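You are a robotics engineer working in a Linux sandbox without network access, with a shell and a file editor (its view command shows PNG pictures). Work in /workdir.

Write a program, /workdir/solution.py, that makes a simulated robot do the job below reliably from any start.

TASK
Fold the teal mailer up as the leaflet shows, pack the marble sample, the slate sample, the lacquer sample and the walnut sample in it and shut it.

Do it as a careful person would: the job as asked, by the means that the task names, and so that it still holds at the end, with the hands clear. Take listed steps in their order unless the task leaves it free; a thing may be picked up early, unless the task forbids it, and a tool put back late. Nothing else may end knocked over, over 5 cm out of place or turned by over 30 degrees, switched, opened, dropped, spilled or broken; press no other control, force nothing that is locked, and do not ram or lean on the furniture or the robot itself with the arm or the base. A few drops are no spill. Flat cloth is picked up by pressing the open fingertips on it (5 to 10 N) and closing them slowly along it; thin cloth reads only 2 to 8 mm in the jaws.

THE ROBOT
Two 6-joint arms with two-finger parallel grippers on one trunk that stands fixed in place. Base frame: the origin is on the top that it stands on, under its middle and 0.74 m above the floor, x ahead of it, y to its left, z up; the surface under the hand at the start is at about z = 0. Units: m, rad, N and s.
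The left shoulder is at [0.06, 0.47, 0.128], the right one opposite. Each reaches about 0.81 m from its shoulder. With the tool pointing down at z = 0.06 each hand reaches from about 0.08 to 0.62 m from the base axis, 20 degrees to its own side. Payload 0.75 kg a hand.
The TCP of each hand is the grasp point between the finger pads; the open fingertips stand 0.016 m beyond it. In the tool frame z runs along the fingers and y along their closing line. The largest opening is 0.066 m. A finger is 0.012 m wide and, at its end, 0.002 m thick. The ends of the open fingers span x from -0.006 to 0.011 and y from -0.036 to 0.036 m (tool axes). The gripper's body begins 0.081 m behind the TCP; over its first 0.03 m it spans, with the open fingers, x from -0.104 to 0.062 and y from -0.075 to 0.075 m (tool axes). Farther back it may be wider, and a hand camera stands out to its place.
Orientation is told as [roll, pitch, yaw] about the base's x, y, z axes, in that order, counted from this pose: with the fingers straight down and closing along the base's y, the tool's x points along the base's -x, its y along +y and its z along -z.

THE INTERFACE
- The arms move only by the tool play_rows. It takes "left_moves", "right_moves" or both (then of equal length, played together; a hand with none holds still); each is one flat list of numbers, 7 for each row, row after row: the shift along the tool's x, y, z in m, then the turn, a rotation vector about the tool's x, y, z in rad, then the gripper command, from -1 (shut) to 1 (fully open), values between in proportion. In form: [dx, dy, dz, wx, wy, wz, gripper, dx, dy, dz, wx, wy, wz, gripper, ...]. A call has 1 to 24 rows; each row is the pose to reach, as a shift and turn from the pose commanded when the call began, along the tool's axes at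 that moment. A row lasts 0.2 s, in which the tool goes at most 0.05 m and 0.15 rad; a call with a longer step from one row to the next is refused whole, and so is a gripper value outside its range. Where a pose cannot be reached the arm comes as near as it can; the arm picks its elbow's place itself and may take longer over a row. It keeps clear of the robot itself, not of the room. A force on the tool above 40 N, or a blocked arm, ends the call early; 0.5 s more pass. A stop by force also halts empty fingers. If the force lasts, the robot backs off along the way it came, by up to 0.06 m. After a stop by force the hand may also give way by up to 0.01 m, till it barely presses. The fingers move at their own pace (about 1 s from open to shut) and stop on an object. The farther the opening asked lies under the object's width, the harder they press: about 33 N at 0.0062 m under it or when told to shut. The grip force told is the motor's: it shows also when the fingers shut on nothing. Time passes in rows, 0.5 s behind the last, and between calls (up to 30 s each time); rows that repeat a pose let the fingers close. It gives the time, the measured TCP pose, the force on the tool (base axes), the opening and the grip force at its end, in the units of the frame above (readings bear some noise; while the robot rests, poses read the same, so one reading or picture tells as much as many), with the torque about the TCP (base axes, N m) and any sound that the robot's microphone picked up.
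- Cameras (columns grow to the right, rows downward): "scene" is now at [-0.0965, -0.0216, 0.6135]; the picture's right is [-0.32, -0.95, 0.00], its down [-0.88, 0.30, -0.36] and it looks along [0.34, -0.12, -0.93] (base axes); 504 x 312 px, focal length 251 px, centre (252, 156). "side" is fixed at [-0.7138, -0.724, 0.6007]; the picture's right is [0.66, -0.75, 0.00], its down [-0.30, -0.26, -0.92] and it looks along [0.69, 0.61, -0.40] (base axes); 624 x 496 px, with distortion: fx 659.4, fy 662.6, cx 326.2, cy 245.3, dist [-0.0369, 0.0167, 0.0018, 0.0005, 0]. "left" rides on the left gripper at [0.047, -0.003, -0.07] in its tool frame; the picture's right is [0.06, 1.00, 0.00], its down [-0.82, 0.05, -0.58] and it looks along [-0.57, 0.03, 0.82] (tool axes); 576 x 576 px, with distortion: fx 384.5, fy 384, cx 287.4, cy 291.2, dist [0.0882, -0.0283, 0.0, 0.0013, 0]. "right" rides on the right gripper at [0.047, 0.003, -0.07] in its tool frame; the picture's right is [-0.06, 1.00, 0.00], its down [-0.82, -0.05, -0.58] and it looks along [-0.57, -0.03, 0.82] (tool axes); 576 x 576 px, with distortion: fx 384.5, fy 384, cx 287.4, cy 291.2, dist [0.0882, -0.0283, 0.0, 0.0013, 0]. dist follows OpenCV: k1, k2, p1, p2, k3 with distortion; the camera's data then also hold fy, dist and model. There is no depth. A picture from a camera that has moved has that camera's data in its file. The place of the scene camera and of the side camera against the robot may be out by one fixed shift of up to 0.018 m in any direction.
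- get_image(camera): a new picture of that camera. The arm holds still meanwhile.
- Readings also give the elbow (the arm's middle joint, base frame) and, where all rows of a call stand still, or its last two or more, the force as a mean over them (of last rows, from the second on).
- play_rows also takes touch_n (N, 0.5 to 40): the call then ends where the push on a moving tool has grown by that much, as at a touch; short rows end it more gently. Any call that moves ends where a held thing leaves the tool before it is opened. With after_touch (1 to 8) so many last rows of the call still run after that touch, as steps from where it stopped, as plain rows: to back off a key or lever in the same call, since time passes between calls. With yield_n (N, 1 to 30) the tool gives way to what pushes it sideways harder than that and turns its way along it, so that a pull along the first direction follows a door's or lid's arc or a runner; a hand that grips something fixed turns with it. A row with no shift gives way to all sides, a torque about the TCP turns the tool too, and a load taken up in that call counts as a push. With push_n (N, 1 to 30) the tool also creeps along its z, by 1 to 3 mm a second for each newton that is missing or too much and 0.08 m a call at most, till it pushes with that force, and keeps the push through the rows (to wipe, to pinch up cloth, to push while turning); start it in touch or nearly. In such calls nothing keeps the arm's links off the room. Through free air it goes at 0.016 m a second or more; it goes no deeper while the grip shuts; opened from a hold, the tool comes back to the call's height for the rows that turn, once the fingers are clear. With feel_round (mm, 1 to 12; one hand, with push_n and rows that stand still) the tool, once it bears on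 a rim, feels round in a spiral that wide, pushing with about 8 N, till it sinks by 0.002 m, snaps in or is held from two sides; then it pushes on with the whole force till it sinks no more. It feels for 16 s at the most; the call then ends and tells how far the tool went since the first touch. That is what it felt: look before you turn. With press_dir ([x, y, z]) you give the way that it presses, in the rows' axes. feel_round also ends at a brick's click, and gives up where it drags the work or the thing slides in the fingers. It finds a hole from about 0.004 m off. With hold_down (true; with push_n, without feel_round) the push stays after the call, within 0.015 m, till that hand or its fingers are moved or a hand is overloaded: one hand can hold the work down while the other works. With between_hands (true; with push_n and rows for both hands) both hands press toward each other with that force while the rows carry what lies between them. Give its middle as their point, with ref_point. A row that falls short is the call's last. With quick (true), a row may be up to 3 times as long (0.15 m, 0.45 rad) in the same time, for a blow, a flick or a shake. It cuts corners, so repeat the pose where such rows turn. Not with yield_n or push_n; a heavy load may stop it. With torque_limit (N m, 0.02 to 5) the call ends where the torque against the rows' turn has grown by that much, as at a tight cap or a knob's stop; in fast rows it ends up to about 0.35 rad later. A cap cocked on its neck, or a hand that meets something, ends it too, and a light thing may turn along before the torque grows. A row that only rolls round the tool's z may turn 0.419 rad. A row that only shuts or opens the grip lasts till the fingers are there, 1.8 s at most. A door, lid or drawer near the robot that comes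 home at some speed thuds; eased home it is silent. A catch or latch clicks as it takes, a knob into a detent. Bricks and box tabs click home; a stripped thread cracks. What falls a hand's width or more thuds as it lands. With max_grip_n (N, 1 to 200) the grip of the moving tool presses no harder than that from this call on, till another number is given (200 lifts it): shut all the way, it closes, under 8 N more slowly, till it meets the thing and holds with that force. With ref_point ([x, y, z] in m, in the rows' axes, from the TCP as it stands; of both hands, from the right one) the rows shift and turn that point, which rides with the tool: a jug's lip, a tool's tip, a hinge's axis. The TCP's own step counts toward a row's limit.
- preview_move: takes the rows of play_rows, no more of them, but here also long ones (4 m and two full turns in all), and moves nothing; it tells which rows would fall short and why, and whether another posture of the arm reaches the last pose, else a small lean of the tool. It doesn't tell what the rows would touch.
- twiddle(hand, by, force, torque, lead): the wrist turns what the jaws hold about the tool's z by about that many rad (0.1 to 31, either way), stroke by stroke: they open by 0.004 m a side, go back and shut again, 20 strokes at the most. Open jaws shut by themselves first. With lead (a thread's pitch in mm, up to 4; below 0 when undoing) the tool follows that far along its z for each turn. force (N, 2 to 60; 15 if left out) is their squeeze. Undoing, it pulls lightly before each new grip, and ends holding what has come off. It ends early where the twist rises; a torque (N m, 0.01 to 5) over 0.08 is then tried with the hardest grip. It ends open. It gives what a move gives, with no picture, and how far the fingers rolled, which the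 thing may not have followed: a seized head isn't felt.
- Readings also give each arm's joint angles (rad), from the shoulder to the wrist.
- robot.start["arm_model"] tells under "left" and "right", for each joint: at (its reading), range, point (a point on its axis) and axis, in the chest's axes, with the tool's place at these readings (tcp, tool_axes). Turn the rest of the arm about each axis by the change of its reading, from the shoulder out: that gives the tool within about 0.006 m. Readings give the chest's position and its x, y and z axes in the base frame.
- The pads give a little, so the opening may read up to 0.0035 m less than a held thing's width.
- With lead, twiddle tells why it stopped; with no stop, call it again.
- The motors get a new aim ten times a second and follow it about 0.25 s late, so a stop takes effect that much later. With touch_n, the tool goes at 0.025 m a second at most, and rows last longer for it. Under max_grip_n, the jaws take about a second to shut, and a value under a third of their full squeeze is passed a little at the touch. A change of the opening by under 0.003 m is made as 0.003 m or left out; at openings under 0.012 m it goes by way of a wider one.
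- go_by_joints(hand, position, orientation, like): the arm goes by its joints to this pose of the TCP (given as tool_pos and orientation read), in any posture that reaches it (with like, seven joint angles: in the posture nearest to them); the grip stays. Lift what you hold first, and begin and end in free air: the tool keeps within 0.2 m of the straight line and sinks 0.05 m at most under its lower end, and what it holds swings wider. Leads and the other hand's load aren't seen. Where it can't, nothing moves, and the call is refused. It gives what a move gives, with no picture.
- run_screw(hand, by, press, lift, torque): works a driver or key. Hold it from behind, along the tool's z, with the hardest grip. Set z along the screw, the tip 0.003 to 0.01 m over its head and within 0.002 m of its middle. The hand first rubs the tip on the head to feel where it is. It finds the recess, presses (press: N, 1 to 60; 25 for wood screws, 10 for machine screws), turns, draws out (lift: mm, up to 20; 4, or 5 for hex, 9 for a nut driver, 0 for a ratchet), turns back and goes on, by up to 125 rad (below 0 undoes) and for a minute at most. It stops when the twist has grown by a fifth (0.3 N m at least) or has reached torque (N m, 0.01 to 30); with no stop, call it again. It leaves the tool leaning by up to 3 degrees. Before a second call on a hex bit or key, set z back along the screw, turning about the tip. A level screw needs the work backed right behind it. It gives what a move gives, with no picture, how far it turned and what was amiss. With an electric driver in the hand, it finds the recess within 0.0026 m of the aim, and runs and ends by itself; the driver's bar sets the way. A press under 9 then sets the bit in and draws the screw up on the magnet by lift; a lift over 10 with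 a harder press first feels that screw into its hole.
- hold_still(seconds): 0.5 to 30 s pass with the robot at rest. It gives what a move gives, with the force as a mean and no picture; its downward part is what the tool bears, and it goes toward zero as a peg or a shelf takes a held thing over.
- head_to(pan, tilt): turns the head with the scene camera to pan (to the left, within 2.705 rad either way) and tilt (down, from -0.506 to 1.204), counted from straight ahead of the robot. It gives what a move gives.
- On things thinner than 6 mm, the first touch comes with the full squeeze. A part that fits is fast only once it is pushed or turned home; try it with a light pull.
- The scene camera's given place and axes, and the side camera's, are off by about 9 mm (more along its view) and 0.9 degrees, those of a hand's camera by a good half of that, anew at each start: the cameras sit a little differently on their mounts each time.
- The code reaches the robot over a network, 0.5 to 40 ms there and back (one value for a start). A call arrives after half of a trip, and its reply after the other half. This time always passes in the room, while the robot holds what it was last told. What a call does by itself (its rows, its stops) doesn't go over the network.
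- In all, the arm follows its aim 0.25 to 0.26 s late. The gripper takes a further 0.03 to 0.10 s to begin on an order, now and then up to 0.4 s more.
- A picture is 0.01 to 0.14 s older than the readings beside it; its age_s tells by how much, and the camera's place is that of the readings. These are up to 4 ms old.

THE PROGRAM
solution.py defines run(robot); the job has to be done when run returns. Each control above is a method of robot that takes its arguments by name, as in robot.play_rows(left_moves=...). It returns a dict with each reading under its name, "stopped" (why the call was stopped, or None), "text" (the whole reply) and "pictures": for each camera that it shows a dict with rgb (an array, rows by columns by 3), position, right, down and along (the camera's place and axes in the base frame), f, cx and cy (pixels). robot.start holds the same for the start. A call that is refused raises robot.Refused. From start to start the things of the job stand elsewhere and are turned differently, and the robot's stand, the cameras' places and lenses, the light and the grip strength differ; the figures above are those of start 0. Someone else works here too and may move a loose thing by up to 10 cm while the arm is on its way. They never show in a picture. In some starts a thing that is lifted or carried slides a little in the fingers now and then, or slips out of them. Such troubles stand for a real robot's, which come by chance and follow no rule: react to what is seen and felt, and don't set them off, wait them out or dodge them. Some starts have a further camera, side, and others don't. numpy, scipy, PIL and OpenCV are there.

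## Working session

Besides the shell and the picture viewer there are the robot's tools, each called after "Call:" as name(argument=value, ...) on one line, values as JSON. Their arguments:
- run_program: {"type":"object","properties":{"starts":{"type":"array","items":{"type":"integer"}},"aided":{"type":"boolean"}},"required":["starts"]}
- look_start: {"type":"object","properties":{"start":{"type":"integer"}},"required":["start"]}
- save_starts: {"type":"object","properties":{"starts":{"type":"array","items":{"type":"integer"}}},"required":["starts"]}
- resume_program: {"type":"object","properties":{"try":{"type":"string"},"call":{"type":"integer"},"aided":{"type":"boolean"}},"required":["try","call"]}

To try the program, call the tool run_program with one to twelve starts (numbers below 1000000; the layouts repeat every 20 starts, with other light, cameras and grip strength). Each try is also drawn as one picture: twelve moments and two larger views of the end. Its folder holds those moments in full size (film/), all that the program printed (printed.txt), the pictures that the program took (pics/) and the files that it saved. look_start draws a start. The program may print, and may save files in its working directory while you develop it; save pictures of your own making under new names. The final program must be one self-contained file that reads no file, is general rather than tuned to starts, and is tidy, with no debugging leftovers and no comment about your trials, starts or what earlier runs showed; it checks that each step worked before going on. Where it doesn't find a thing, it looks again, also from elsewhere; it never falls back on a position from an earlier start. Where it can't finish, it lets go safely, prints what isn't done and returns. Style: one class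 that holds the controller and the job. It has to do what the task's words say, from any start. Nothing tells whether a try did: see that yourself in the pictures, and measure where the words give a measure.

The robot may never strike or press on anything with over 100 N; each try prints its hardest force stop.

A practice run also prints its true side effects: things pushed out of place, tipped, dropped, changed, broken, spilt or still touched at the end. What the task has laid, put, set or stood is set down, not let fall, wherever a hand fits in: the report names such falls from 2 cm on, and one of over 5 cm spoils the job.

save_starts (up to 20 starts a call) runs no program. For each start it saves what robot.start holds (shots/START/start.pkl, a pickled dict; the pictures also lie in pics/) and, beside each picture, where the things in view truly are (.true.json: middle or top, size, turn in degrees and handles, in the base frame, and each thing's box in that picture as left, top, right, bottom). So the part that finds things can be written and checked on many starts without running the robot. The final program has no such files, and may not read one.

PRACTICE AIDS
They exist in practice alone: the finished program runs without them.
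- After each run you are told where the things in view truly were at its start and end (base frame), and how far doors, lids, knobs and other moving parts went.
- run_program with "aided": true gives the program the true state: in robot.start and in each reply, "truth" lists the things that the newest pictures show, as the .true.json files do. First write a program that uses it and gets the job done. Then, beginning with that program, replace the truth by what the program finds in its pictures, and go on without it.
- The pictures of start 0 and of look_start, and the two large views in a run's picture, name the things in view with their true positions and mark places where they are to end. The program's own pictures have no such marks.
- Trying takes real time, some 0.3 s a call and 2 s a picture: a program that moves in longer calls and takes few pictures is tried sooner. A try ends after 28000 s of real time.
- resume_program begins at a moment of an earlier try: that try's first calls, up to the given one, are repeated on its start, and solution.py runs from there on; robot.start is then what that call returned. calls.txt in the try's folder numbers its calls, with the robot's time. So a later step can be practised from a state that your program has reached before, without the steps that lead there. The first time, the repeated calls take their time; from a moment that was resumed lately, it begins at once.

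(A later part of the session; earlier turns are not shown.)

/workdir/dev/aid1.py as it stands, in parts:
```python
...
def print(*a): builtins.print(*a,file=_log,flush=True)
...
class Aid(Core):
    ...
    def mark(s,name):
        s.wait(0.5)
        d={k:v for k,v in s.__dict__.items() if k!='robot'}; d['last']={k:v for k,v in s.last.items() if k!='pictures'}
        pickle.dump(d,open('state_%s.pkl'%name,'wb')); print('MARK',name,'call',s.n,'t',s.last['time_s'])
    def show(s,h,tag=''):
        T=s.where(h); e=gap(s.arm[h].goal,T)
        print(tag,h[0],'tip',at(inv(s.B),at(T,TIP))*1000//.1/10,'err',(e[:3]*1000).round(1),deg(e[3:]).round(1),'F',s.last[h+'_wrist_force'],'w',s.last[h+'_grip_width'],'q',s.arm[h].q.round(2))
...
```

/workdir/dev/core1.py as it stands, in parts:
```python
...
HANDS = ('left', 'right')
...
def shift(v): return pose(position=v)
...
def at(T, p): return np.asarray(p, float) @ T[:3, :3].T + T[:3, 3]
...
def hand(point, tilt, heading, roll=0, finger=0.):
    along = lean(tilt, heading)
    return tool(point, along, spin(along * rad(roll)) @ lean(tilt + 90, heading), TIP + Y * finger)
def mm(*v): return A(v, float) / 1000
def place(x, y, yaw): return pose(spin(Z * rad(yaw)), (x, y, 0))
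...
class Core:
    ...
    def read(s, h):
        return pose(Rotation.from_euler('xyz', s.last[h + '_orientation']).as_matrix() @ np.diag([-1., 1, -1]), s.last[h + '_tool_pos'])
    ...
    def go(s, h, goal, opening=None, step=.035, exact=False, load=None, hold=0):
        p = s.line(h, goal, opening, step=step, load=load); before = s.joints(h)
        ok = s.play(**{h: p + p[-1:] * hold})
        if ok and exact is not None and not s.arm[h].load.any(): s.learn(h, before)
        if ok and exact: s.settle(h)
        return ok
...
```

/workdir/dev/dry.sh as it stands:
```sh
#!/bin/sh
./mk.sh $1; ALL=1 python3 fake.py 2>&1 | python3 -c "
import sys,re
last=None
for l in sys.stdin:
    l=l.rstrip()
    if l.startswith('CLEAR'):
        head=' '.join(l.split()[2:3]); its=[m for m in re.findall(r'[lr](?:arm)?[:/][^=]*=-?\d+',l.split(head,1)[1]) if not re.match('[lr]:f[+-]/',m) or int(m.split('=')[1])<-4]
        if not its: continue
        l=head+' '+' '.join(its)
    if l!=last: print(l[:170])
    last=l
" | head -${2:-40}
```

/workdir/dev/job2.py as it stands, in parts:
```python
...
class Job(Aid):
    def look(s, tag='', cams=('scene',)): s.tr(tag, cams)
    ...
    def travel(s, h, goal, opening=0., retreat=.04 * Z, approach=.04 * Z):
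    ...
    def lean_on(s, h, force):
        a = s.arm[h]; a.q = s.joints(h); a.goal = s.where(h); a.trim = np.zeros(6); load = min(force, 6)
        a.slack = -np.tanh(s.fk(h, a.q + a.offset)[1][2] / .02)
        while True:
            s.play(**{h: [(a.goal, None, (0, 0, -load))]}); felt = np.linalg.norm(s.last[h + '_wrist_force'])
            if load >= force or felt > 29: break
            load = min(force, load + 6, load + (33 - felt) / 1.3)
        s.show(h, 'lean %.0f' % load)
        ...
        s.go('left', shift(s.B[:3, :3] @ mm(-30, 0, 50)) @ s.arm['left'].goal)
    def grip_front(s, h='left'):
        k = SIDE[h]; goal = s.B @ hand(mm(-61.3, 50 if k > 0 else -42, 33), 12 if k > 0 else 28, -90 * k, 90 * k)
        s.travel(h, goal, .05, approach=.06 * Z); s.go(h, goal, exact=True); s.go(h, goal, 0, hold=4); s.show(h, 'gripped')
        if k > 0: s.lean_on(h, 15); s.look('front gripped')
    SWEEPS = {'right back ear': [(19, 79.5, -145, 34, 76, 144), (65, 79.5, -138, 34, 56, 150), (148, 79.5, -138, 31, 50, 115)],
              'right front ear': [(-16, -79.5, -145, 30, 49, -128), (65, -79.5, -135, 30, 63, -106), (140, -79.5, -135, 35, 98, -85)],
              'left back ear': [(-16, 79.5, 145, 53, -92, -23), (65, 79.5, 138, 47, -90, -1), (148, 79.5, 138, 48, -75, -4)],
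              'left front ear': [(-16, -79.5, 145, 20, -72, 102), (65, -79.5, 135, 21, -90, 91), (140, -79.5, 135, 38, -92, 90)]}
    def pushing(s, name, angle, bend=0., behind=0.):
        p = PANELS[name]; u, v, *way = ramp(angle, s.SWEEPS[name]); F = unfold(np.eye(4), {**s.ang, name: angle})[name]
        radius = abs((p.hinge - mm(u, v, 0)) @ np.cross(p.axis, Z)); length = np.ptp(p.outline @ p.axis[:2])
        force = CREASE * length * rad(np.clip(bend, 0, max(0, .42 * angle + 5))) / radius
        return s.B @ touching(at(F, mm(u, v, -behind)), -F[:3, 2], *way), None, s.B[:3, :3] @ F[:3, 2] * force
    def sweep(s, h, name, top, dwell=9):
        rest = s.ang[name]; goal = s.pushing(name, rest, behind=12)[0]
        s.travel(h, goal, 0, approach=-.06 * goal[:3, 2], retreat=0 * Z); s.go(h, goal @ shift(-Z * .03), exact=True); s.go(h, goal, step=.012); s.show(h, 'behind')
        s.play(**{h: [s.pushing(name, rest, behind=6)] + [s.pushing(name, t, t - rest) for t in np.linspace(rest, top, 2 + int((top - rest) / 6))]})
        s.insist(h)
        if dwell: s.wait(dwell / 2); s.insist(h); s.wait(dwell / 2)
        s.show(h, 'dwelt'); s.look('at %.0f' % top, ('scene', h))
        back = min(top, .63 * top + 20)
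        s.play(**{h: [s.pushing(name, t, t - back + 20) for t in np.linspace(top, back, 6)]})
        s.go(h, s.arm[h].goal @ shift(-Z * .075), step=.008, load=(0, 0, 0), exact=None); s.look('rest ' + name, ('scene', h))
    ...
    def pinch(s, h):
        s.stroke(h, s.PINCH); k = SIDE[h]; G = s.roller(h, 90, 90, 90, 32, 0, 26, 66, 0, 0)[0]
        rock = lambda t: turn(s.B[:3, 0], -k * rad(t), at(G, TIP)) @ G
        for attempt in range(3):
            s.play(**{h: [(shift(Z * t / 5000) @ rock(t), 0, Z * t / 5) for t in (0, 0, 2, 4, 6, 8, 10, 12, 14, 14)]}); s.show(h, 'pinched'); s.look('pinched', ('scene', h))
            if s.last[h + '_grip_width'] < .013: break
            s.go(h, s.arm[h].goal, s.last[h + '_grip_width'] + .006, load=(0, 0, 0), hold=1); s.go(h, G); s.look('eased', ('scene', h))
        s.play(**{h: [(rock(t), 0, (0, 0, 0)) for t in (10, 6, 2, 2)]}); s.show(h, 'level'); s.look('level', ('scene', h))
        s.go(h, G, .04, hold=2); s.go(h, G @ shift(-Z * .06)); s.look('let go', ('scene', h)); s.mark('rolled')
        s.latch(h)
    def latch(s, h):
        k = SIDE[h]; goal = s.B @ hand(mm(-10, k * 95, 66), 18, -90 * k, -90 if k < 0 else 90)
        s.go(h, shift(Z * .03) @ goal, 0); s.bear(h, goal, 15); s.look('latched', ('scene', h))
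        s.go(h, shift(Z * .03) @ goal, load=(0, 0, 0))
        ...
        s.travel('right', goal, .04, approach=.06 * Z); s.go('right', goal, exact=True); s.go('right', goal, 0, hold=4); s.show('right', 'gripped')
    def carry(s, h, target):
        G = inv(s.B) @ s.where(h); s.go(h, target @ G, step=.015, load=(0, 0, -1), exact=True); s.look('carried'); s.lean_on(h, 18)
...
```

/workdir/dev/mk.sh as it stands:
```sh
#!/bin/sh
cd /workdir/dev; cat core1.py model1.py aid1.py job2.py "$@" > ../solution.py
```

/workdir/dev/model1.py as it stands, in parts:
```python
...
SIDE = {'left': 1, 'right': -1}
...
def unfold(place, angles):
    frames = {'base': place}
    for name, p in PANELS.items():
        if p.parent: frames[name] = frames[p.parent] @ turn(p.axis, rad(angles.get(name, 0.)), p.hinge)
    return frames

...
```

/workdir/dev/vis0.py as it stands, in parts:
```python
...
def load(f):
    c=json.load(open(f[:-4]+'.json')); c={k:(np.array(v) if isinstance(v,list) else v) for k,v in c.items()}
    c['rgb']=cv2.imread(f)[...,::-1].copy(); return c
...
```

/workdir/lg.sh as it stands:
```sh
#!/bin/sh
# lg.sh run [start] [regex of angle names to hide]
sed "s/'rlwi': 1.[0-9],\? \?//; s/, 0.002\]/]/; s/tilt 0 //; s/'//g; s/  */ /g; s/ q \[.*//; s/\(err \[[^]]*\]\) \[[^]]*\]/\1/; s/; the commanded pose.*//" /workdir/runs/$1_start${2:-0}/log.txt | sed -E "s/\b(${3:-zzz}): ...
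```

```bash
cd /workdir; cat dev/plan.py; cat dev/fake.py; cat dev/exp55.py; ls runs/055_start0 runs/055_start0/film
```

```text
import pickle,numpy as np,cv2
from scipy.spatial import ConvexHull
exec(open('/workdir/dev/core1.py').read()+open('/workdir/dev/model1.py').read())
np.set_printoptions(precision=2,suppress=True,linewidth=200)
class _R: start=pickle.load(open('/workdir/shots/0/start.pkl','rb'))
C=Core(_R)
def box(x,y,z): return A([[a,b,c] for a in x for b in y for c in z])
def hand_parts(w):
    P={}
    for k,n in((1,'f+'),(-1,'f-')):
        P[n]=np.r_[box((-.001,.011),(k*w/2,k*(w/2+.002)),(.016,)),box((-.026,.030),(k*(w/2+.002),k*(w/2+.024)),(-.046,)),box((-.02,.02),(k*(w/2+.003),k*(w/2+.022)),(-.069,))]
    P['rail']=box((-.02,.02),(-.075,.075),(-.092,-.069))
    P['cube']=box((.02,.06),(-.011,.011),(-.085,-.06))
    P['body']=box((-.035,.035),(-.035,.035),(-.225,-.089))
    P['d405']=np.r_[box((-.125,-.06),(-.03,.03),(-.145,-.1)),box((-.104,),(-.03,.03),(-.083,)),box((-.03,),(-.02,.02),(-.13,-.11))]
    return P
_H={}
def hulls(w):
    w=round(w,3)
    if w not in _H:
        _H[w]={}
        for n,p in hand_parts(w).items():
            h=ConvexHull(p); e=np.unique(h.equations.round(5),axis=0)
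            E={tuple(sorted((s[i],s[j]))) for s in h.simplices for i,j in((0,1),(1,2),(0,2))}
            pts=np.concatenate([np.linspace(p[a],p[b],2+int(np.linalg.norm(p[a]-p[b])/.02)) for a,b in E])
            _H[w][n]=(e,pts,p,h.simplices)
    return _H[w]
def cloud(outline):
    o=(outline*1000).astype(np.float32); g=np.mgrid[o[:,0].min():o[:,0].max():7,o[:,1].min():o[:,1].max():7].reshape(2,-1).T
    g=A([p for p in g if cv2.pointPolygonTest(o,(float(p[0]),float(p[1])),False)>0]).reshape(-1,2)
    e=np.concatenate([np.linspace(a,b,2+int(np.linalg.norm(a-b)/4)) for a,b in zip(o,np.roll(o,1,0))])
    g=np.r_[g,e]/1000; return np.c_[g,np.full(len(g),.0015)]
CLOUD={n:cloud(p.outline) for n,p in PANELS.items()}
def segd(P,a,b):
    t=np.clip((P-a)@(b-a)/((b-a)@(b-a)),0,1); return np.linalg.norm(P-a-t[:,None]*(b-a),axis=1)
def env(P,keep=0):
    d={'mast':segd(P,A([0,0,0.]),A([-.10,0,.6])).min()-.03-keep,'foot':np.maximum(np.hypot(P[:,0],P[:,1])-.05,P[:,2]-.06).min(),
       'leaf':np.maximum(np.maximum((.39+.35*P[:,2]-P[:,0])*.94,P[:,2]-.27),np.maximum(P[:,1]-.46,-.2-P[:,1])).min()}
    for y in(.47,-.47):
        r=np.hypot(P[:,0]-.06,P[:,1]-y); d['base%d'%np.sign(y)]=np.minimum(np.maximum(r-.11,P[:,2]-.03),np.maximum(r-.075,P[:,2]-.16)).min()
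    return d
def check(B,ang,hands,skip=(),seeds={}):
    """hands: {h:(T,w)}; returns list of (clearance mm, what), joints"""
    F=unfold(B,ang); out=[]; W={}; Q={}
    cl={n:at(F[n],c) for n,c in CLOUD.items()}
    for h,(T,w) in hands.items():
        H=hulls(w); Ti=inv(T); loc={n:at(Ti,c) for n,c in cl.items()}
        seed=seeds.get(h)
        if seed is None:
            sh=C.arm[h].point[0]; best=None
            az=np.arctan2(*(at(T,-.2*Z)-sh)[1::-1])*C.arm[h].axis[0][2]
            for r in(-2,0,2):
                q,e=C.ik(h,T,A([az,.2,1.9,0,1.,r])); k=e*1e3+abs(q[3])+(q[4]<0)*.5
                if best is None or k<best[0]: best=k,q
            seed=best[1]
        q,e=C.ik(h,T,seed); Q[h]=q
        if e>.001: out.append((-e*1000,h[0]+':ik'))
        lim=np.minimum(q-C.arm[h].range[:,0],C.arm[h].range[:,1]-q); out.append((lim.min()*100,h[0]+':lim%d'%lim.argmin()))
        out.append(((2.7-q[2])*100,h[0]+':fold')); out.append(((.606-np.linalg.norm(at(T,-.2*Z)-C.arm[h].point[1]))*1000,h[0]+':reach'))
        W[h]=np.concatenate([at(T,v[1]) for v in H.values()])
        for pn,(e,pts,_,_) in H.items():
            P=at(T,pts)
            if pn[0]=='f': P=P[pts[:,2]<.002]
            out.append((P[:,2].min()*1000,f'{h[0]}:{pn}/table'))
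            for n,L in loc.items():
                if pn[0]=='f':
                    if (h,n) in skip or n=='base': continue
                    L=L[np.linalg.norm(L-TIP,axis=1)>.008]
                out.append((((L@e[:,:3].T+e[:,3]).max(1).min()-.0015)*1000,f'{h[0]}:{pn}/{n}'))
        out+=[(v*1000,f'{h[0]}/{n}') for n,v in env(W[h],.035).items()]
        a=C.arm[h]; T2=np.eye(4)
        for i in range(2): T2=T2@turn(a.axis[i],q[i]-a.zero[i],a.point[i])
        el=at(T2,a.point[2]); wr=at(T,-.2*Z); W[h+'arm']=(el,wr); arm=np.linspace(el,wr,12)
        out+=[(v*1000-35,f'{h[0]}arm/{n}') for n,v in env(arm,.025).items() if n!='base%d'%SIDE[h]]
        out+=[(segd(c,el,wr).min()*1000-35,f'{h[0]}arm/{n}') for n,c in cl.items() if n in('lid','tuck flap') or 'wing' in n]
        out.append((segd(W[h],a.point[1],el).min()*1000-35,h[0]+'/upper'))
    if len(hands)==2:
        for h,o in(HANDS,HANDS[::-1]):
            L=at(inv(hands[h][0]),W[o])
            out+=[((L@e[:,:3].T+e[:,3]).max(1).min()*1000-15,f'{h[0]}:{pn}/hand') for pn,(e,*_) in hulls(hands[h][1]).items()]
            out.append((segd(W[o],*W[h+'arm']).min()*1000-50,h[0]+'arm/hand'))
    return sorted(out),Q
def boxenv(B,ang):
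    F=unfold(B,ang); o=[]
    for n,c in CLOUD.items():
        P=at(F[n],c)
        o+=[(v*1000,f'{n}/{k}') for k,v in env(P).items() if k=='leaf' or P[:,2].max()>.008]
    return sorted(o)
def fmt(o,n=4): return ' '.join('%s=%.0f'%(w,d) for d,w in o[:n])
def place(x,y,yaw): return pose(spin(Z*rad(yaw)),(x,y,0))
def draw(B,ang,hands,views=((200,35),(270,10),(180,89))):
    F=unfold(B,ang); polys=[]
    for n,p in PANELS.items(): polys.append((at(F[n],np.c_[p.outline,0*p.outline[:,0]+.0015]),(150,150,20)))
    for h,(T,w) in hands.items():
        for pn,(e,pts,p,S) in hulls(w).items(): polys+=[(at(T,p[s]),(70,70,200) if h=='left' else (70,160,70)) for s in S]
    ims=[]
    for az,el in views:
        d=-A([np.cos(rad(el))*np.cos(rad(az)),np.cos(rad(el))*np.sin(rad(az)),np.sin(rad(el))]); r=unit(np.cross(d,Z)); dn=np.cross(d,r); c=B[:3,3]+Z*.08
        im=np.full((330,400,3),255,np.uint8)
        for P,col in sorted(polys,key=lambda x:-(x[0].mean(0)@d)+(x[0][:,2].max()<.004)*-1):
            n=np.cross(P[1]-P[0],P[2]-P[0]); k=.6+.4*abs(n@unit([.3,.5,.8]))/(np.linalg.norm(n)+1e-12)
            px=(np.c_[(P-c)@r,(P-c)@dn]*620+[200,165]).astype(np.int32); cv2.fillPoly(im,[px],[int(v*k) for v in col])
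            if len(P)>3: cv2.polylines(im,[px],True,(0,0,0))
        ims.append(im)
    return np.hstack(ims)
def grab(p,tilt,heading,roll=0,spot=TIP):
    """roll 0: closing line in the tilt plane with +y up; 90: camera cube below"""
    z=lean(tilt,heading); up=lean(tilt+90,heading); T=tool(A(p)/1000,z,up,spot); return turn(z,rad(roll),A(p)/1000)@T
def on(name,ang,u,v,z=0): return at(unfold(np.eye(4),ang)[name],A([u,v,1.5+z])/1000)*1000
def run(tag,B,steps,skip=(),n=3):
    print(tag); seeds={}
    for label,ang,hands in steps:
        o,Q=check(B,ang,{h:(B@T,w) for h,(T,w) in hands.items()},skip=skip,seeds=seeds); seeds=Q
        print('  ',label,*[h[0]+str(q.round(1)) for h,q in Q.items()],fmt(o,n),'|',fmt(boxenv(B,ang),1))
def score(B,steps,skip,cap=30):
    seeds={}; tot=0; worst=(999,'')
    for label,ang,hands in steps:
        o,Q=check(B,ang,{h:(B@T,w) for h,(T,w) in hands.items()},skip=skip,seeds=seeds)
        o=[x for x in o if not(x[1][2:4] in('f+','f-') and x[1].endswith('table'))]
        for h,q in Q.items():
            o.append(((abs(q[4])-.2)*150,h[0]+':sing'))
            if h in seeds: o.append(((1.6-abs(q-seeds[h]).max())*50,h[0]+':jump'))
        seeds=Q; o.sort(); worst=min(worst,(o[0][0],o[0][1]+'@'+str(label))); tot+=sum(np.exp(-np.clip(d,-60,99)/8) for d,w in o[:6])
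    return np.log(tot),worst
def search(f,x0s,sig,lo,hi,n=150,rs=0):
    g=np.random.default_rng(rs); res=[]
    c=sorted([(f(A(x,float)),i,A(x,float)) for i,x in enumerate(x0s)])[:2]
    for best,_,x in c:
        k=1.
        for i in range(n):
            y=np.clip(x+g.normal(size=len(x))*sig*k*(g.random(len(x))<.6),lo,hi); r=f(y)
            if r[0]<best[0]: best,x,k=r,y,min(1.5,k*1.3)
            else: k=max(.2,k*.95)
        res.append((round(best[0],2),x.round(0).tolist(),round(best[1][0]),best[1][1]))
    return res
import pickle,numpy as np,sys,os
sys.path.insert(0,'/workdir/dev')
from scipy.spatial.transform import Rotation
import plan
os.makedirs('/tmp/fk',exist_ok=True); src=open('/workdir/solution.py').read(); os.chdir('/tmp/fk')
M={}; exec(compile(src,'solution.py','exec'),M)
J=M['Job']; cur={}
def tr(s,tag='',cams=()):
    cur['s']=s
    if not hasattr(s,'B'): s.B=plan.place(.125,.146,-2.4); s.ang={n:0. for n in plan.PANELS if n!='base'}
    e=M.get('FAKE',{}).get(tag,{}); e=e.pop(0) if isinstance(e,list) else e; s.ang.update({k:v for k,v in e.items() if k!='B'})
    if 'B' in e: s.B=plan.place(*e['B'])
J.tr=tr; J.show=lambda *a,**k:None
class Fake:
    class Refused(Exception): pass
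    def __init__(s):
        s.start=pickle.load(open('/workdir/shots/0/start.pkl','rb'))
        s.c=M['Core'](s); s.st=dict(s.start); s.st['text']='time_s: 0'; s.T={h:s.c.read(h) for h in M['HANDS']}; s.q={h:s.c.joints(h) for h in M['HANDS']}; s.w={h:.066 for h in s.T}; s.ready=False
    def head_to(s,**k): return dict(s.st)
    def hold_still(s,seconds): s.st['time_s']+=seconds; return dict(s.st)
    def play_rows(s,**k):
        f=sys._getframe(1); j=f.f_locals['s']; names=[]
        while f and f.f_code.co_name!='run': names.append('%s:%d'%(f.f_code.co_name,f.f_lineno) if f.f_back.f_code.co_name=='run' else f.f_code.co_name); f=f.f_back
        if not s.ready and 'prev' in cur: s.T=cur['prev']; s.q={h:s.c.ik(h,s.T[h],cur['q'][h])[0] for h in s.T}
        s.ready=True
        T0=dict(s.T); R={h:np.reshape(k[h+'_moves'],(-1,7)) for h in s.T if h+'_moves' in k}; worst={}
        for i in range(len(next(iter(R.values())))):
            for h in R:
                r=R[h][i]; s.T[h]=T0[h]@M['pose'](M['spin'](r[3:6]),r[:3]); s.q[h],e=s.c.ik(h,s.T[h],s.q[h]); s.w[h]=(r[6]+1)*.033
                if e>.003: worst['fakeik']=-e*1000
            if i%2==0 and ('travel' in names or 'swing' in names or os.environ.get('ALL')):
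                H={h:(s.c.fk(h,s.q[h]+j.arm[h].offset-j.arm[h].lead*1)[0] if hasattr(j.arm[h],'lead') else s.T[h],s.w[h]) for h in s.T}
                for d,w in plan.check(j.B,j.ang,H,seeds=s.q)[0]:
                    if w[0] in ''.join(h[0] for h in R) or 'hand' in w: worst[w]=min(worst.get(w,99),d)
        bad=sorted((d,w) for w,d in worst.items() if d<6)
        if bad: M['print']('CLEAR',f.f_lineno,'<'.join(names[1:]),plan.fmt(bad,4))
        for h in R:
            q=s.q[h]-j.arm[h].lead*(1 if j.arm[h].load.any() else .9); T=s.c.fk(h,q)[0]
            s.st[h+'_tool_pos']=list(T[:3,3]); s.st[h+'_orientation']=Rotation.from_matrix(T[:3,:3]@np.diag([-1.,1,-1])).as_euler('xyz')
            s.st[h+'_joint angles']=np.insert(q,2,0); s.st[h+"_wrist_force"]=[0,0,0]; s.st[h+"_grip_width"]=max(s.w[h],.0018)
        s.st['time_s']+=.5+.2*len(R[h])
        return dict(s.st)
init=J.__init__
def init2(s,robot,resume=None):
    init(s,robot,resume); s.robot=robot
    if resume:
        cur['prev']={h:s.arm[h].aim for h in s.arm}; cur['q']={h:s.arm[h].q for h in s.arm}; robot.st.update(s.last)
J.__init__=init2
F=Fake(); M['run'](F); print(open('log.txt').read(),'time',F.st['time_s'])
def run(robot):
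    s=Job(robot,('054_start0','corner')); s.look('start'); h='left'; a=s.arm[h]
    s.pinch(h); s.mark('latched')
FAKE={}
runs/055_start0:
calls.txt
film
film.png
log.txt
pics
printed.txt
rec.pkl
solution.py
state_latched.pkl
state_rolled.pkl

runs/055_start0/film:
00_404s.png
01_426s.png
02_475s.png
03_502s.png
04_559s.png
05_560s.png
06_565s.png
07_567s.png
08_573s.png
09_574s.png
10_587s.png
11_589s.png
```

View /workdir/runs/055_start0/film.png

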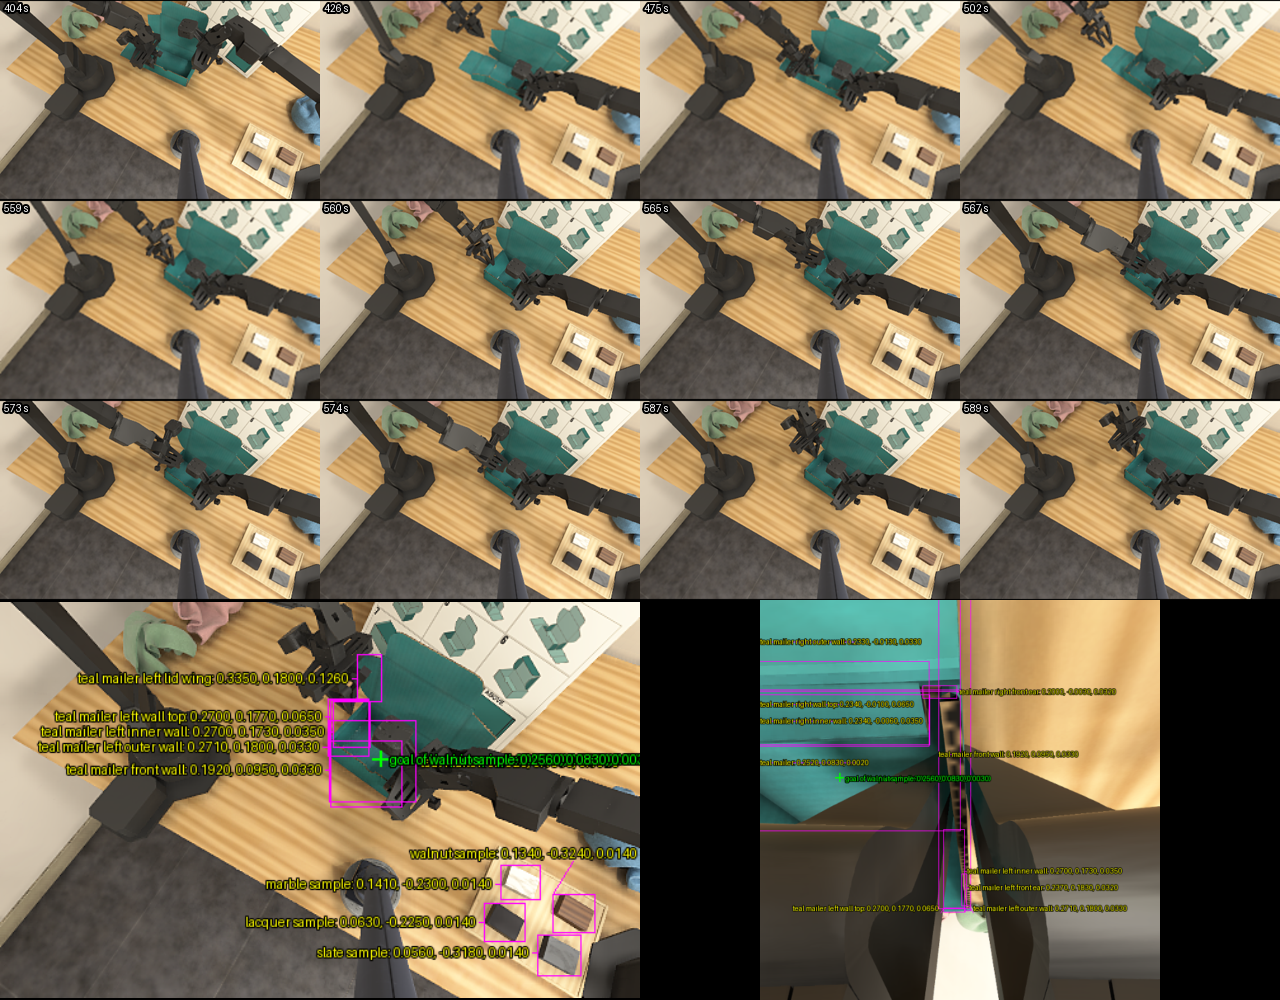

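```bash
cd /workdir; ./lg.sh 055 0; python3 -c "
import json
for t in json.load(open('shots/0/pics/000_scene.true.json')) if isinstance(json.load(open('shots/0/pics/000_scene.true.json')),list) else json.load(open('shots/0/pics/000_scene.true.json'))['things']:
    if 'mailer ' not in t['name']: print(t)
"
```

```text
TR start t 560.5 [0.251, 0.085] -10.6 {lwat: 98.6, lowa: 89.7, lfe: 89.6, liwa: 39.4, fwa: 89.7, lbe: 89.6, riwa: 98.6, rwat: 80.6, rowa: 89.6}
 TEXT stopped in row 6 (left hand): the held thing left the tool
[90 89 37 12] l tip [-22.5 92.4 43.9] err [-4.5 2.5 -6.6] F [0.8, 5.5, -1.9] w 0.0246
TR t 563.5 [0.251, 0.085] -10.6 {lwat: 92.1, lowa: 88.8, lfe: 89.5, liwa: 51.6, fwa: 89.8, lbe: 89.5, riwa: 98.6, rwat: 80.6, rowa: 89.6}
[90 88 42 20] l tip [-17.9 88.6 43.9] err [-4.6 1.8 -5.5] F [-3.2, 10.3, -2.1] w 0.0249
TR t 565.2 [0.252, 0.084] -11.2 {lwat: 90.9, lfe: 90.0, lowa: 90.4, liwa: 51.1, fwa: 89.8, lbe: 90.0, riwa: 98.6, rwat: 80.6, rowa: 89.6}
[90 88 50 42] l tip [-9.5 81.1 33.8] err [ 1. -0.2 0.6] F [-0.8, 10.7, 3.4] w 0.039
TR t 567.0 [0.252, 0.084] -11.2 {liwa: 49.7, lwat: 87.2, lowa: 90.4, lfe: 90.0, fwa: 89.8, lbe: 90.0, riwa: 98.6, rwat: 80.6, rowa: 89.6}
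 TEXT stopped in row 6 (left hand): the held thing left the tool
[90 90 68 35] l tip [-9.6 88.7 32.2] err [ 0.2 0.1 -0.4] F [0.0, 7.2, -1.3] w 0.0234
TR t 570.1 [0.252, 0.083] -11.1 {liwa: 59.6, lwat: 97.7, lowa: 90.4, lfe: 90.0, fwa: 89.9, lbe: 90.0, riwa: 98.6, rwat: 80.6, rowa: 89.6}
pinched l tip [-9.6 94.7 36.2] err [-0.1 -0.6 1. ] F [1.3, -2.0, 3.3] w 0.0126
TR pinched t 572.6 [0.252, 0.083] -11.1 tilt 1 {lwat: 63.3, liwa: 112.3, lowa: 89.8, lfe: 89.6, fwa: 89.2, lbe: 89.6, riwa: 98.6, rwat: 80.7, rowa: 89.6}
 SOUND 574.0 heard: click, click
level l tip [-9.2 96.5 34.3] err [0.8 1.3 1.9] F [-1.0, 8.5, 2.6] w 0.0087
TR level t 574.0 [0.252, 0.083] -11.1 {lwat: 80.6, liwa: 99.8, lowa: 89.7, lfe: 89.6, fwa: 89.3, lbe: 89.6, riwa: 98.6, rwat: 80.7, rowa: 89.6}
TR let go t 576.5 [0.252, 0.083] -11.1 {fwa: 89.5, lwat: 80.7, lfe: 89.5, liwa: 98.6, riwa: 98.6, lowa: 89.6, rwat: 80.7, rowa: 89.6, lbe: 89.5}
MARK rolled call 506 t 577.5
lean 15 l tip [-1.3 93.9 77.9] err [ 0.7 1.4 -0.3] F [2.2, -1.8, 16.5] w 0.0
TR latched t 587.4 [0.252, 0.083] -11.1 {lwat: 80.7, fwa: 89.7, liwa: 98.6, lowa: 89.6, lfe: 89.5, lbe: 89.5, llwi: -2.2, riwa: 98.6, rwat: 80.7, rowa: 89.6}
MARK latched call 519 t 589.1
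{'name': 'teal mailer', 'centre': [0.125, 0.146, 0.002], 'size': [0.196, 0.123, 0.003], 'yaw': -92.0, 'tilt': 0, 'foot_top_z': [0.0, 0.003], 'box': [119, 157, 208, 228]}
{'name': 'marble sample', 'centre': [0.141, -0.23, 0.014], 'size': [0.04, 0.05, 0.016], 'yaw': 179.0, 'tilt': 0, 'foot_top_z': [0.006, 0.022], 'box': [292, 127, 317, 148]}
{'name': 'slate sample', 'centre': [0.056, -0.318, 0.014], 'size': [0.04, 0.05, 0.016], 'yaw': 179.0, 'tilt': 0, 'foot_top_z': [0.006, 0.022], 'box': [338, 145, 364, 167]}
{'name': 'lacquer sample', 'centre': [0.063, -0.225, 0.014], 'size': [0.04, 0.05, 0.016], 'yaw': 173.0, 'tilt': 0, 'foot_top_z': [0.006, 0.022], 'box': [303, 155, 328, 175]}
{'name': 'walnut sample', 'centre': [0.134, -0.324, 0.014], 'size': [0.04, 0.05, 0.016], 'yaw': 173.0, 'tilt': 0, 'foot_top_z': [0.006, 0.022], 'box': [327, 119, 352, 139]}
{'name': 'fingertip towel', 'centre': [0.454, 0.679, 0.019], 'corners': [[0.334, 0.617, 0.003], [0.496, 0.603, 0.018], [0.546, 0.674, 0.003], [0.453, 0.784, 0.016]], 'top_z': 0.056, 'own_corners': [[0.475, 0.755, 0.003], [0.546, 0.674, 0.003], [0.334, 0.617, 0.003], [0.465, 0.736, 0.029]], 'lies_open': 0.33}
{'name': 'blue pyjama top', 'centre': [0.324, -0.4, 0.029], 'corners': [[0.226, -0.405, 0.006], [0.298, -0.506, 0.002], [0.42, -0.435, 0.002], [0.331, -0.302, 0.036]], 'top_z': 0.091, 'own_corners': [[0.372, -0.42, 0.002], [0.306, -0.414, 0.001], [0.238, -0.42, 0.001], [0.389, -0.362, 0.001]], 'lies_open': 0.2, 'neck': [0.269, -0.385, 0.022], 'box': [300, 37, 372, 94]}
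{'name': 'fingertip towel', 'centre': [0.28, 0.71, 0.023], 'corners': [[0.208, 0.637, 0.01], [0.319, 0.618, 0.007], [0.348, 0.796, 0.008], [0.222, 0.756, 0.007]], 'top_z': 0.056, 'own_corners': [[0.336, 0.695, 0.003], [0.292, 0.608, 0.003], [0.227, 0.621, 0.003], [0.358, 0.745, 0.003]], 'lies_open': 0.27}
{'name': 'sample board', 'centre': [0.098, -0.274, 0.005], 'size': [0.17, 0.2, 0.009], 'yaw': 176.0, 'tilt': 0, 'foot_top_z': [0.0, 0.009], 'box': [279, 111, 377, 189]}
```

```bash
cd /workdir/dev; python3 - <<'E'
s=open('job2.py').read()
i=s.index("    def latch(s, h):"); j=s.index("    def carry(s")
s=s[:i]+s[j:]
s=s.replace("s.look('let go', ('scene', h)); s.mark('rolled')\n        s.latch(h)\n","s.look('let go', ('scene', h)); s.mark('rolled')\n")
s=s.replace("""(140, -79.5, 135, 38, -92, 90)]}""","""(140, -79.5, 135, 38, -92, 90)],
              'left lid wing': [(0, 190, 133, 70, -96, 86), (70, 190, 130, 71, -95, 86), (145, 190, 128, 70, -90, 86)],
              'right lid wing': [(0, 190, -133, 72, 98, 96), (70, 190, -130, 72, 96, 93), (145, 190, -128, 73, 89, 92)]}""")
s=s.replace("goal = s.pushing(name, rest, behind=12)[0]","goal = s.pushing(name, rest, behind=12 if 'ear' in name else 16)[0]")
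s+='''
    def let_go(s, h, opening=.04, back=.06):
        a = s.arm[h]; s.go(h, a.goal, load=(0, 0, 0), exact=None); s.go(h, a.goal, opening, hold=2, exact=None); s.go(h, a.goal @ shift(-Z * back), exact=None)
    def grip_lid(s, h):
        k = SIDE[h]; u = at(unfold(np.eye(4), s.ang)['lid'], mm(238, 0, 1.5))[0] * 1000
        goal = s.B @ hand(mm(u, 0 if k > 0 else -12, 178), 10 if k > 0 else 25, -90 * k, 90)
        s.travel(h, goal, .05, approach=-.09 * goal[:3, 2]); s.go(h, goal, exact=True); s.go(h, goal, 0, hold=4); s.show(h, 'gripped')
        s.lean_on(h, 12); s.look('lid gripped', ('scene', h))
    def fold_wing(s, h, top=145):
        other = HANDS[h == 'left']; s.grip_lid(other); s.sweep(h, h + ' lid wing', top); s.let_go(other, .04, .09); s.look('wing done', ('scene', h))
'''
open('job2.py','w').write(s)
E
cat > exp56.py <<'E'
def run(robot):
    s=Job(robot,('055_start0','latched')); s.look('start')
    s.carry('right',place(.24,.07,0)); s.let_go('right'); s.look('placed'); s.mark('placed')
    s.fold_wing('left'); s.mark('wing')
    s.go('left',shift(mm(0,60,0))@s.arm['left'].goal); s.go('right',shift(mm(0,-150,0))@s.arm['right'].goal)
    s.fold_wing('right'); s.mark('wings')
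FAKE={'carried':{'B':(.24,.07,0)},'rest left lid wing':{'left lid wing':86},'rest right lid wing':{'right lid wing':86}}
E
./dry.sh exp56.py 60
```

```text
play<go<carry:485 r:f-/right wall top=-9 r:f-/right outer wall=-9 r:f-/right inner wall=-8 r:f-/right front ear=-7
MARK placed call 527 t 595.5000000000002
route right cost 0.20 trials 6 rows 20 ends [0.03  0.026]
play<go<grip_lid<fold_wing:504 r:rail/tuck flap=2
route left cost 0.27 trials 7 rows 16 ends [-0.001  0.029]
play<sweep<fold_wing:504 l:rail/left lid wing=-1
play<sweep<fold_wing:504 l:rail/left lid wing=-8
play<sweep<fold_wing:504 l:rail/left lid wing=-9 l:f-/left lid wing=-7 l:cube/left lid wing=5
play<go<let_go<fold_wing:504 r:rail/tuck flap=2
MARK wing call 548 t 638.6000000000004
route left cost 0.16 trials 6 rows 16 ends [0.03 0.03]
route right cost 0.09 trials 0 rows 9 ends [ 0.03  -0.011]
play<sweep<fold_wing:504 r:rail/right lid wing=-3
play<sweep<fold_wing:504 r:rail/right lid wing=-6
play<sweep<fold_wing:504 r:rail/right lid wing=-10 r:f+/right lid wing=-7 r:cube/right lid wing=5
MARK wings call 570 t 677.2000000000006
 time 677.2000000000006
```

```bash
cd /workdir/dev; sed -i "s/0 if k > 0 else -12, 178)/0 if k > 0 else -12, 185)/; s/s.lean_on(h, 12); s.look('lid gripped'/s.lean_on(h, 9); s.look('lid gripped'/" job2.py; ./mk.sh exp56.py
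```

```text
(no output)
```

Call:
resume_program(try="055_start0", call=519, aided=true)

```text
start 0: the program ran to its end; ended at 706 s after 97 calls; force stops 0; side effects: none; picture: runs/056_start0/film.png
truly, at the start (base frame, m): teal mailer middle [0.125, 0.146, 0.002], turned -92.0 degrees; marble sample middle [0.141, -0.23, 0.014], turned 179.0 degrees; teal mailer inside top [0.129, 0.146, 0.003], turned -92.0 degrees; slate sample middle [0.056, -0.318, 0.014], turned 179.0 degrees; lacquer sample middle [0.063, -0.225, 0.014], turned 173.0 degrees; walnut sample middle [0.134, -0.324, 0.014], turned 173.0 degrees; fingertip towel middle [0.454, 0.679, 0.019], its own corners [[0.475, 0.755, 0.003], [0.546, 0.674, 0.003], [0.334, 0.617, 0.003], [0.465, 0.736, 0.029]], 33% lying open; teal mailer left lid wing middle [0.315, 0.249, 0.002], turned to 0.0 degrees (shut 90.0, open 0.0); blue pyjama top middle [0.324, -0.4, 0.029], its own corners (two of the hem, then the upper outer ends) [[0.372, -0.42, 0.002], [0.306, -0.414, 0.001], [0.238, -0.42, 0.001], [0.389, -0.362, 0.001]], the middle of its top edge [0.269, -0.385, 0.022], 20% lying open; fingertip towel middle [0.28, 0.71, 0.023], its own corners [[0.336, 0.695, 0.003], [0.292, 0.608, 0.003], [0.227, 0.621, 0.003], [0.358, 0.745, 0.003]], 27% lying open; teal mailer left back ear middle [0.222, 0.265, 0.002], turned to 0.0 degrees (shut 90.0, open 0.0); teal mailer left inner wall middle [0.133, 0.345, 0.002], turned to 0.0 degrees (shut 90.0, open 0.0); teal mailer left wall top middle [0.132, 0.311, 0.002], turned to 0.0 degrees (shut 90.0, open 0.0); sample board middle [0.098, -0.274, 0.005], turned 176.0 degrees; teal mailer left outer wall middle [0.13, 0.276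, 0.002], turned to 0.0 degrees (shut 90.0, open 0.0); teal mailer tuck flap middle [0.397, 0.135, 0.002], turned to -0.0 degrees (shut 90.0, open 0.0)
truly, at the end (base frame, m): teal mailer middle [0.242, 0.071, 0.002], turned -88.0 degrees; marble sample middle [0.141, -0.23, 0.014], turned 179.0 degrees; teal mailer inside top [0.246, 0.071, 0.003], turned -88.0 degrees; slate sample middle [0.056, -0.318, 0.014], turned 179.0 degrees; lacquer sample middle [0.063, -0.225, 0.014], turned 173.0 degrees; walnut sample middle [0.134, -0.324, 0.014], turned 173.0 degrees; teal mailer right lid wing middle [0.283, -0.018, 0.125], turned to 82.9 degrees (shut 90.0, open 0.0); teal mailer tuck flap middle [0.304, 0.072, 0.212], turned to 0.3 degrees (shut 90.0, open 0.0); teal mailer right wall top middle [0.245, -0.024, 0.065], turned to 80.7 degrees (shut 90.0, open 0.0); teal mailer right outer wall middle [0.245, -0.028, 0.033], turned to 89.6 degrees (shut 90.0, open 0.0); teal mailer right inner wall middle [0.245, -0.021, 0.035], turned to 98.5 degrees (shut 90.0, open 0.0); teal mailer lid middle [0.304, 0.072, 0.125], turned to 0.4 degrees (shut 90.0, open 0.0); teal mailer left lid wing middle [0.278, 0.161, 0.125], turned to 83.3 degrees (shut 90.0, open 0.0); teal mailer back wall middle [0.304, 0.072, 0.033], turned to 89.7 degrees (shut 90.0, open 0.0); teal mailer front wall middle [0.181, 0.069, 0.033], turned to 90.2 degrees (shut 90.0, open 0.0); teal mailer left wall top middle [0.24, 0.166, 0.065], turned to 80.7 degrees (shut 90.0, open 0.0)
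truly, parts that move: teal mailer left lid wing turns from 90 (shut) to 0 (open) degrees: 0 at the start, -2.2 to 156 on the way, 83.3 at the end; teal mailer left back ear turns from 90 (shut) to 0 (open) degrees: 0 at the start, 0 to 0 on the way, 0 at the end; teal mailer left inner wall turns from 90 (shut) to 0 (open) degrees: 0 at the start, 0 to 112.3 on the way, 98.5 at the end; teal mailer left wall top turns from 90 (shut) to 0 (open) degrees: 0 at the start, 0 to 98.6 on the way, 80.7 at the end; teal mailer left outer wall turns from 90 (shut) to 0 (open) degrees: 0 at the start, 0 to 90.4 on the way, 89.6 at the end; teal mailer tuck flap turns from 90 (shut) to 0 (open) degrees: -0 at the start, -0.8 to 0.3 on the way, 0.3 at the end; teal mailer left front ear turns from 90 (shut) to 0 (open) degrees: 89.6 at the start, 89.5 to 90 on the way, 89.6 at the end; teal mailer front wall turns from 90 (shut) to 0 (open) degrees: 89.7 at the start, 89.2 to 90.2 on the way, 90.2 at the end
```

```bash
cd /workdir; ./lg.sh 056 0 'rfe|rbe|riwa|lfe|lbe|liwa|lowa|rowa|lwat|rwat'
```

```text
TR start t 589.1 [0.252, 0.083] -11.1 {fwa: 89.8, llwi: -1.0, }
TR carried t 592.7 [0.241, 0.071] 0.6 {llwi: -0.9, fwa: 90.2, }
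lean 18 r tip [-63.4 -42.7 28.5] err [-0.6 -0.2 -0.3] F [3.6, 9.7, 15.8] w 0.0018
TR placed t 598.0 [0.24, 0.071] 1.2 {llwi: -0.9, fwa: 90.2, }
MARK placed call 533 t 599.0
gripped r tip [ 61. -13.3 184.8] err [-2.8 -1.2 -0.1] F [-0.5, -1.7, 0.5] w 0.0021
lean 9 r tip [ 61.6 -14. 184.5] err [ 0.7 -0.7 -0.3] F [2.5, 0.8, 13.9] w 0.0021
TR lid gripped t 614.9 [0.24, 0.07] 1.7 {llwi: -0.9, bwa: 89.4, fwa: 90.2, }
behind l tip [ 82.8 131. 131.7] err [ 0.1 -1.3 1.3] F [-4.0, 0.8, 1.1] w 0.0
dwelt l tip [ 34.4 55.1 126.3] err [-1. -0.5 -0.4] F [0.8, -0.8, -1.3] w 0.0
TR at 145 t 644.9 [0.241, 0.07] 1.1 tilt 1 {llwi: 143.8, l: 1.0, bwa: 89.6, fwa: 90.2, }
TR rest left lid wing t 649.2 [0.241, 0.07] 1.2 tilt 1 {llwi: 83.4, l: 1.0, bwa: 89.6, }
TR wing done t 652.8 [0.241, 0.07] 1.6 {llwi: 83.4, bwa: 89.6, fwa: 90.2, }
MARK wing call 574 t 653.8
gripped l tip [ 63.2 1. 184.7] err [ 0.9 1.1 -0.2] F [3.3, -4.7, 0.8] w 0.0021
lean 9 l tip [ 63. 1.1 184.5] err [-0.2 0.1 -0.2] F [0.3, -1.6, 16.1] w 0.0021
TR lid gripped t 668.7 [0.242, 0.07] 1.8 {llwi: 83.4, bwa: 89.6, }
behind r tip [ 80.7 -131.7 133.7] err [-0.4 1.2 3.1] F [-2.4, -3.1, 1.2] w 0.0
dwelt r tip [ 35. -55.1 126.1] err [-0.6 0.1 -1.1] F [0.6, 0.9, -0.8] w 0.0
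TR at 145 t 696.5 [0.242, 0.071, 0.003] 1.5 tilt 1 {.1, l: 1.1, llwi: 83.3, bwa: 89.7, fwa: 90.2, }
TR rest right lid wing t 700.8 [0.242, 0.071, 0.003] 1.5 tilt 1 {l: 1.1, rlwi: 82.9, llwi: 83.3, bwa: 89.7, }
TR wing done t 705.1 [0.242, 0.071] 1.5 {rlwi: 82.9, llwi: 83.3, bwa: 89.7, fwa: 90.2, }
MARK wings call 616 t 706.1
```

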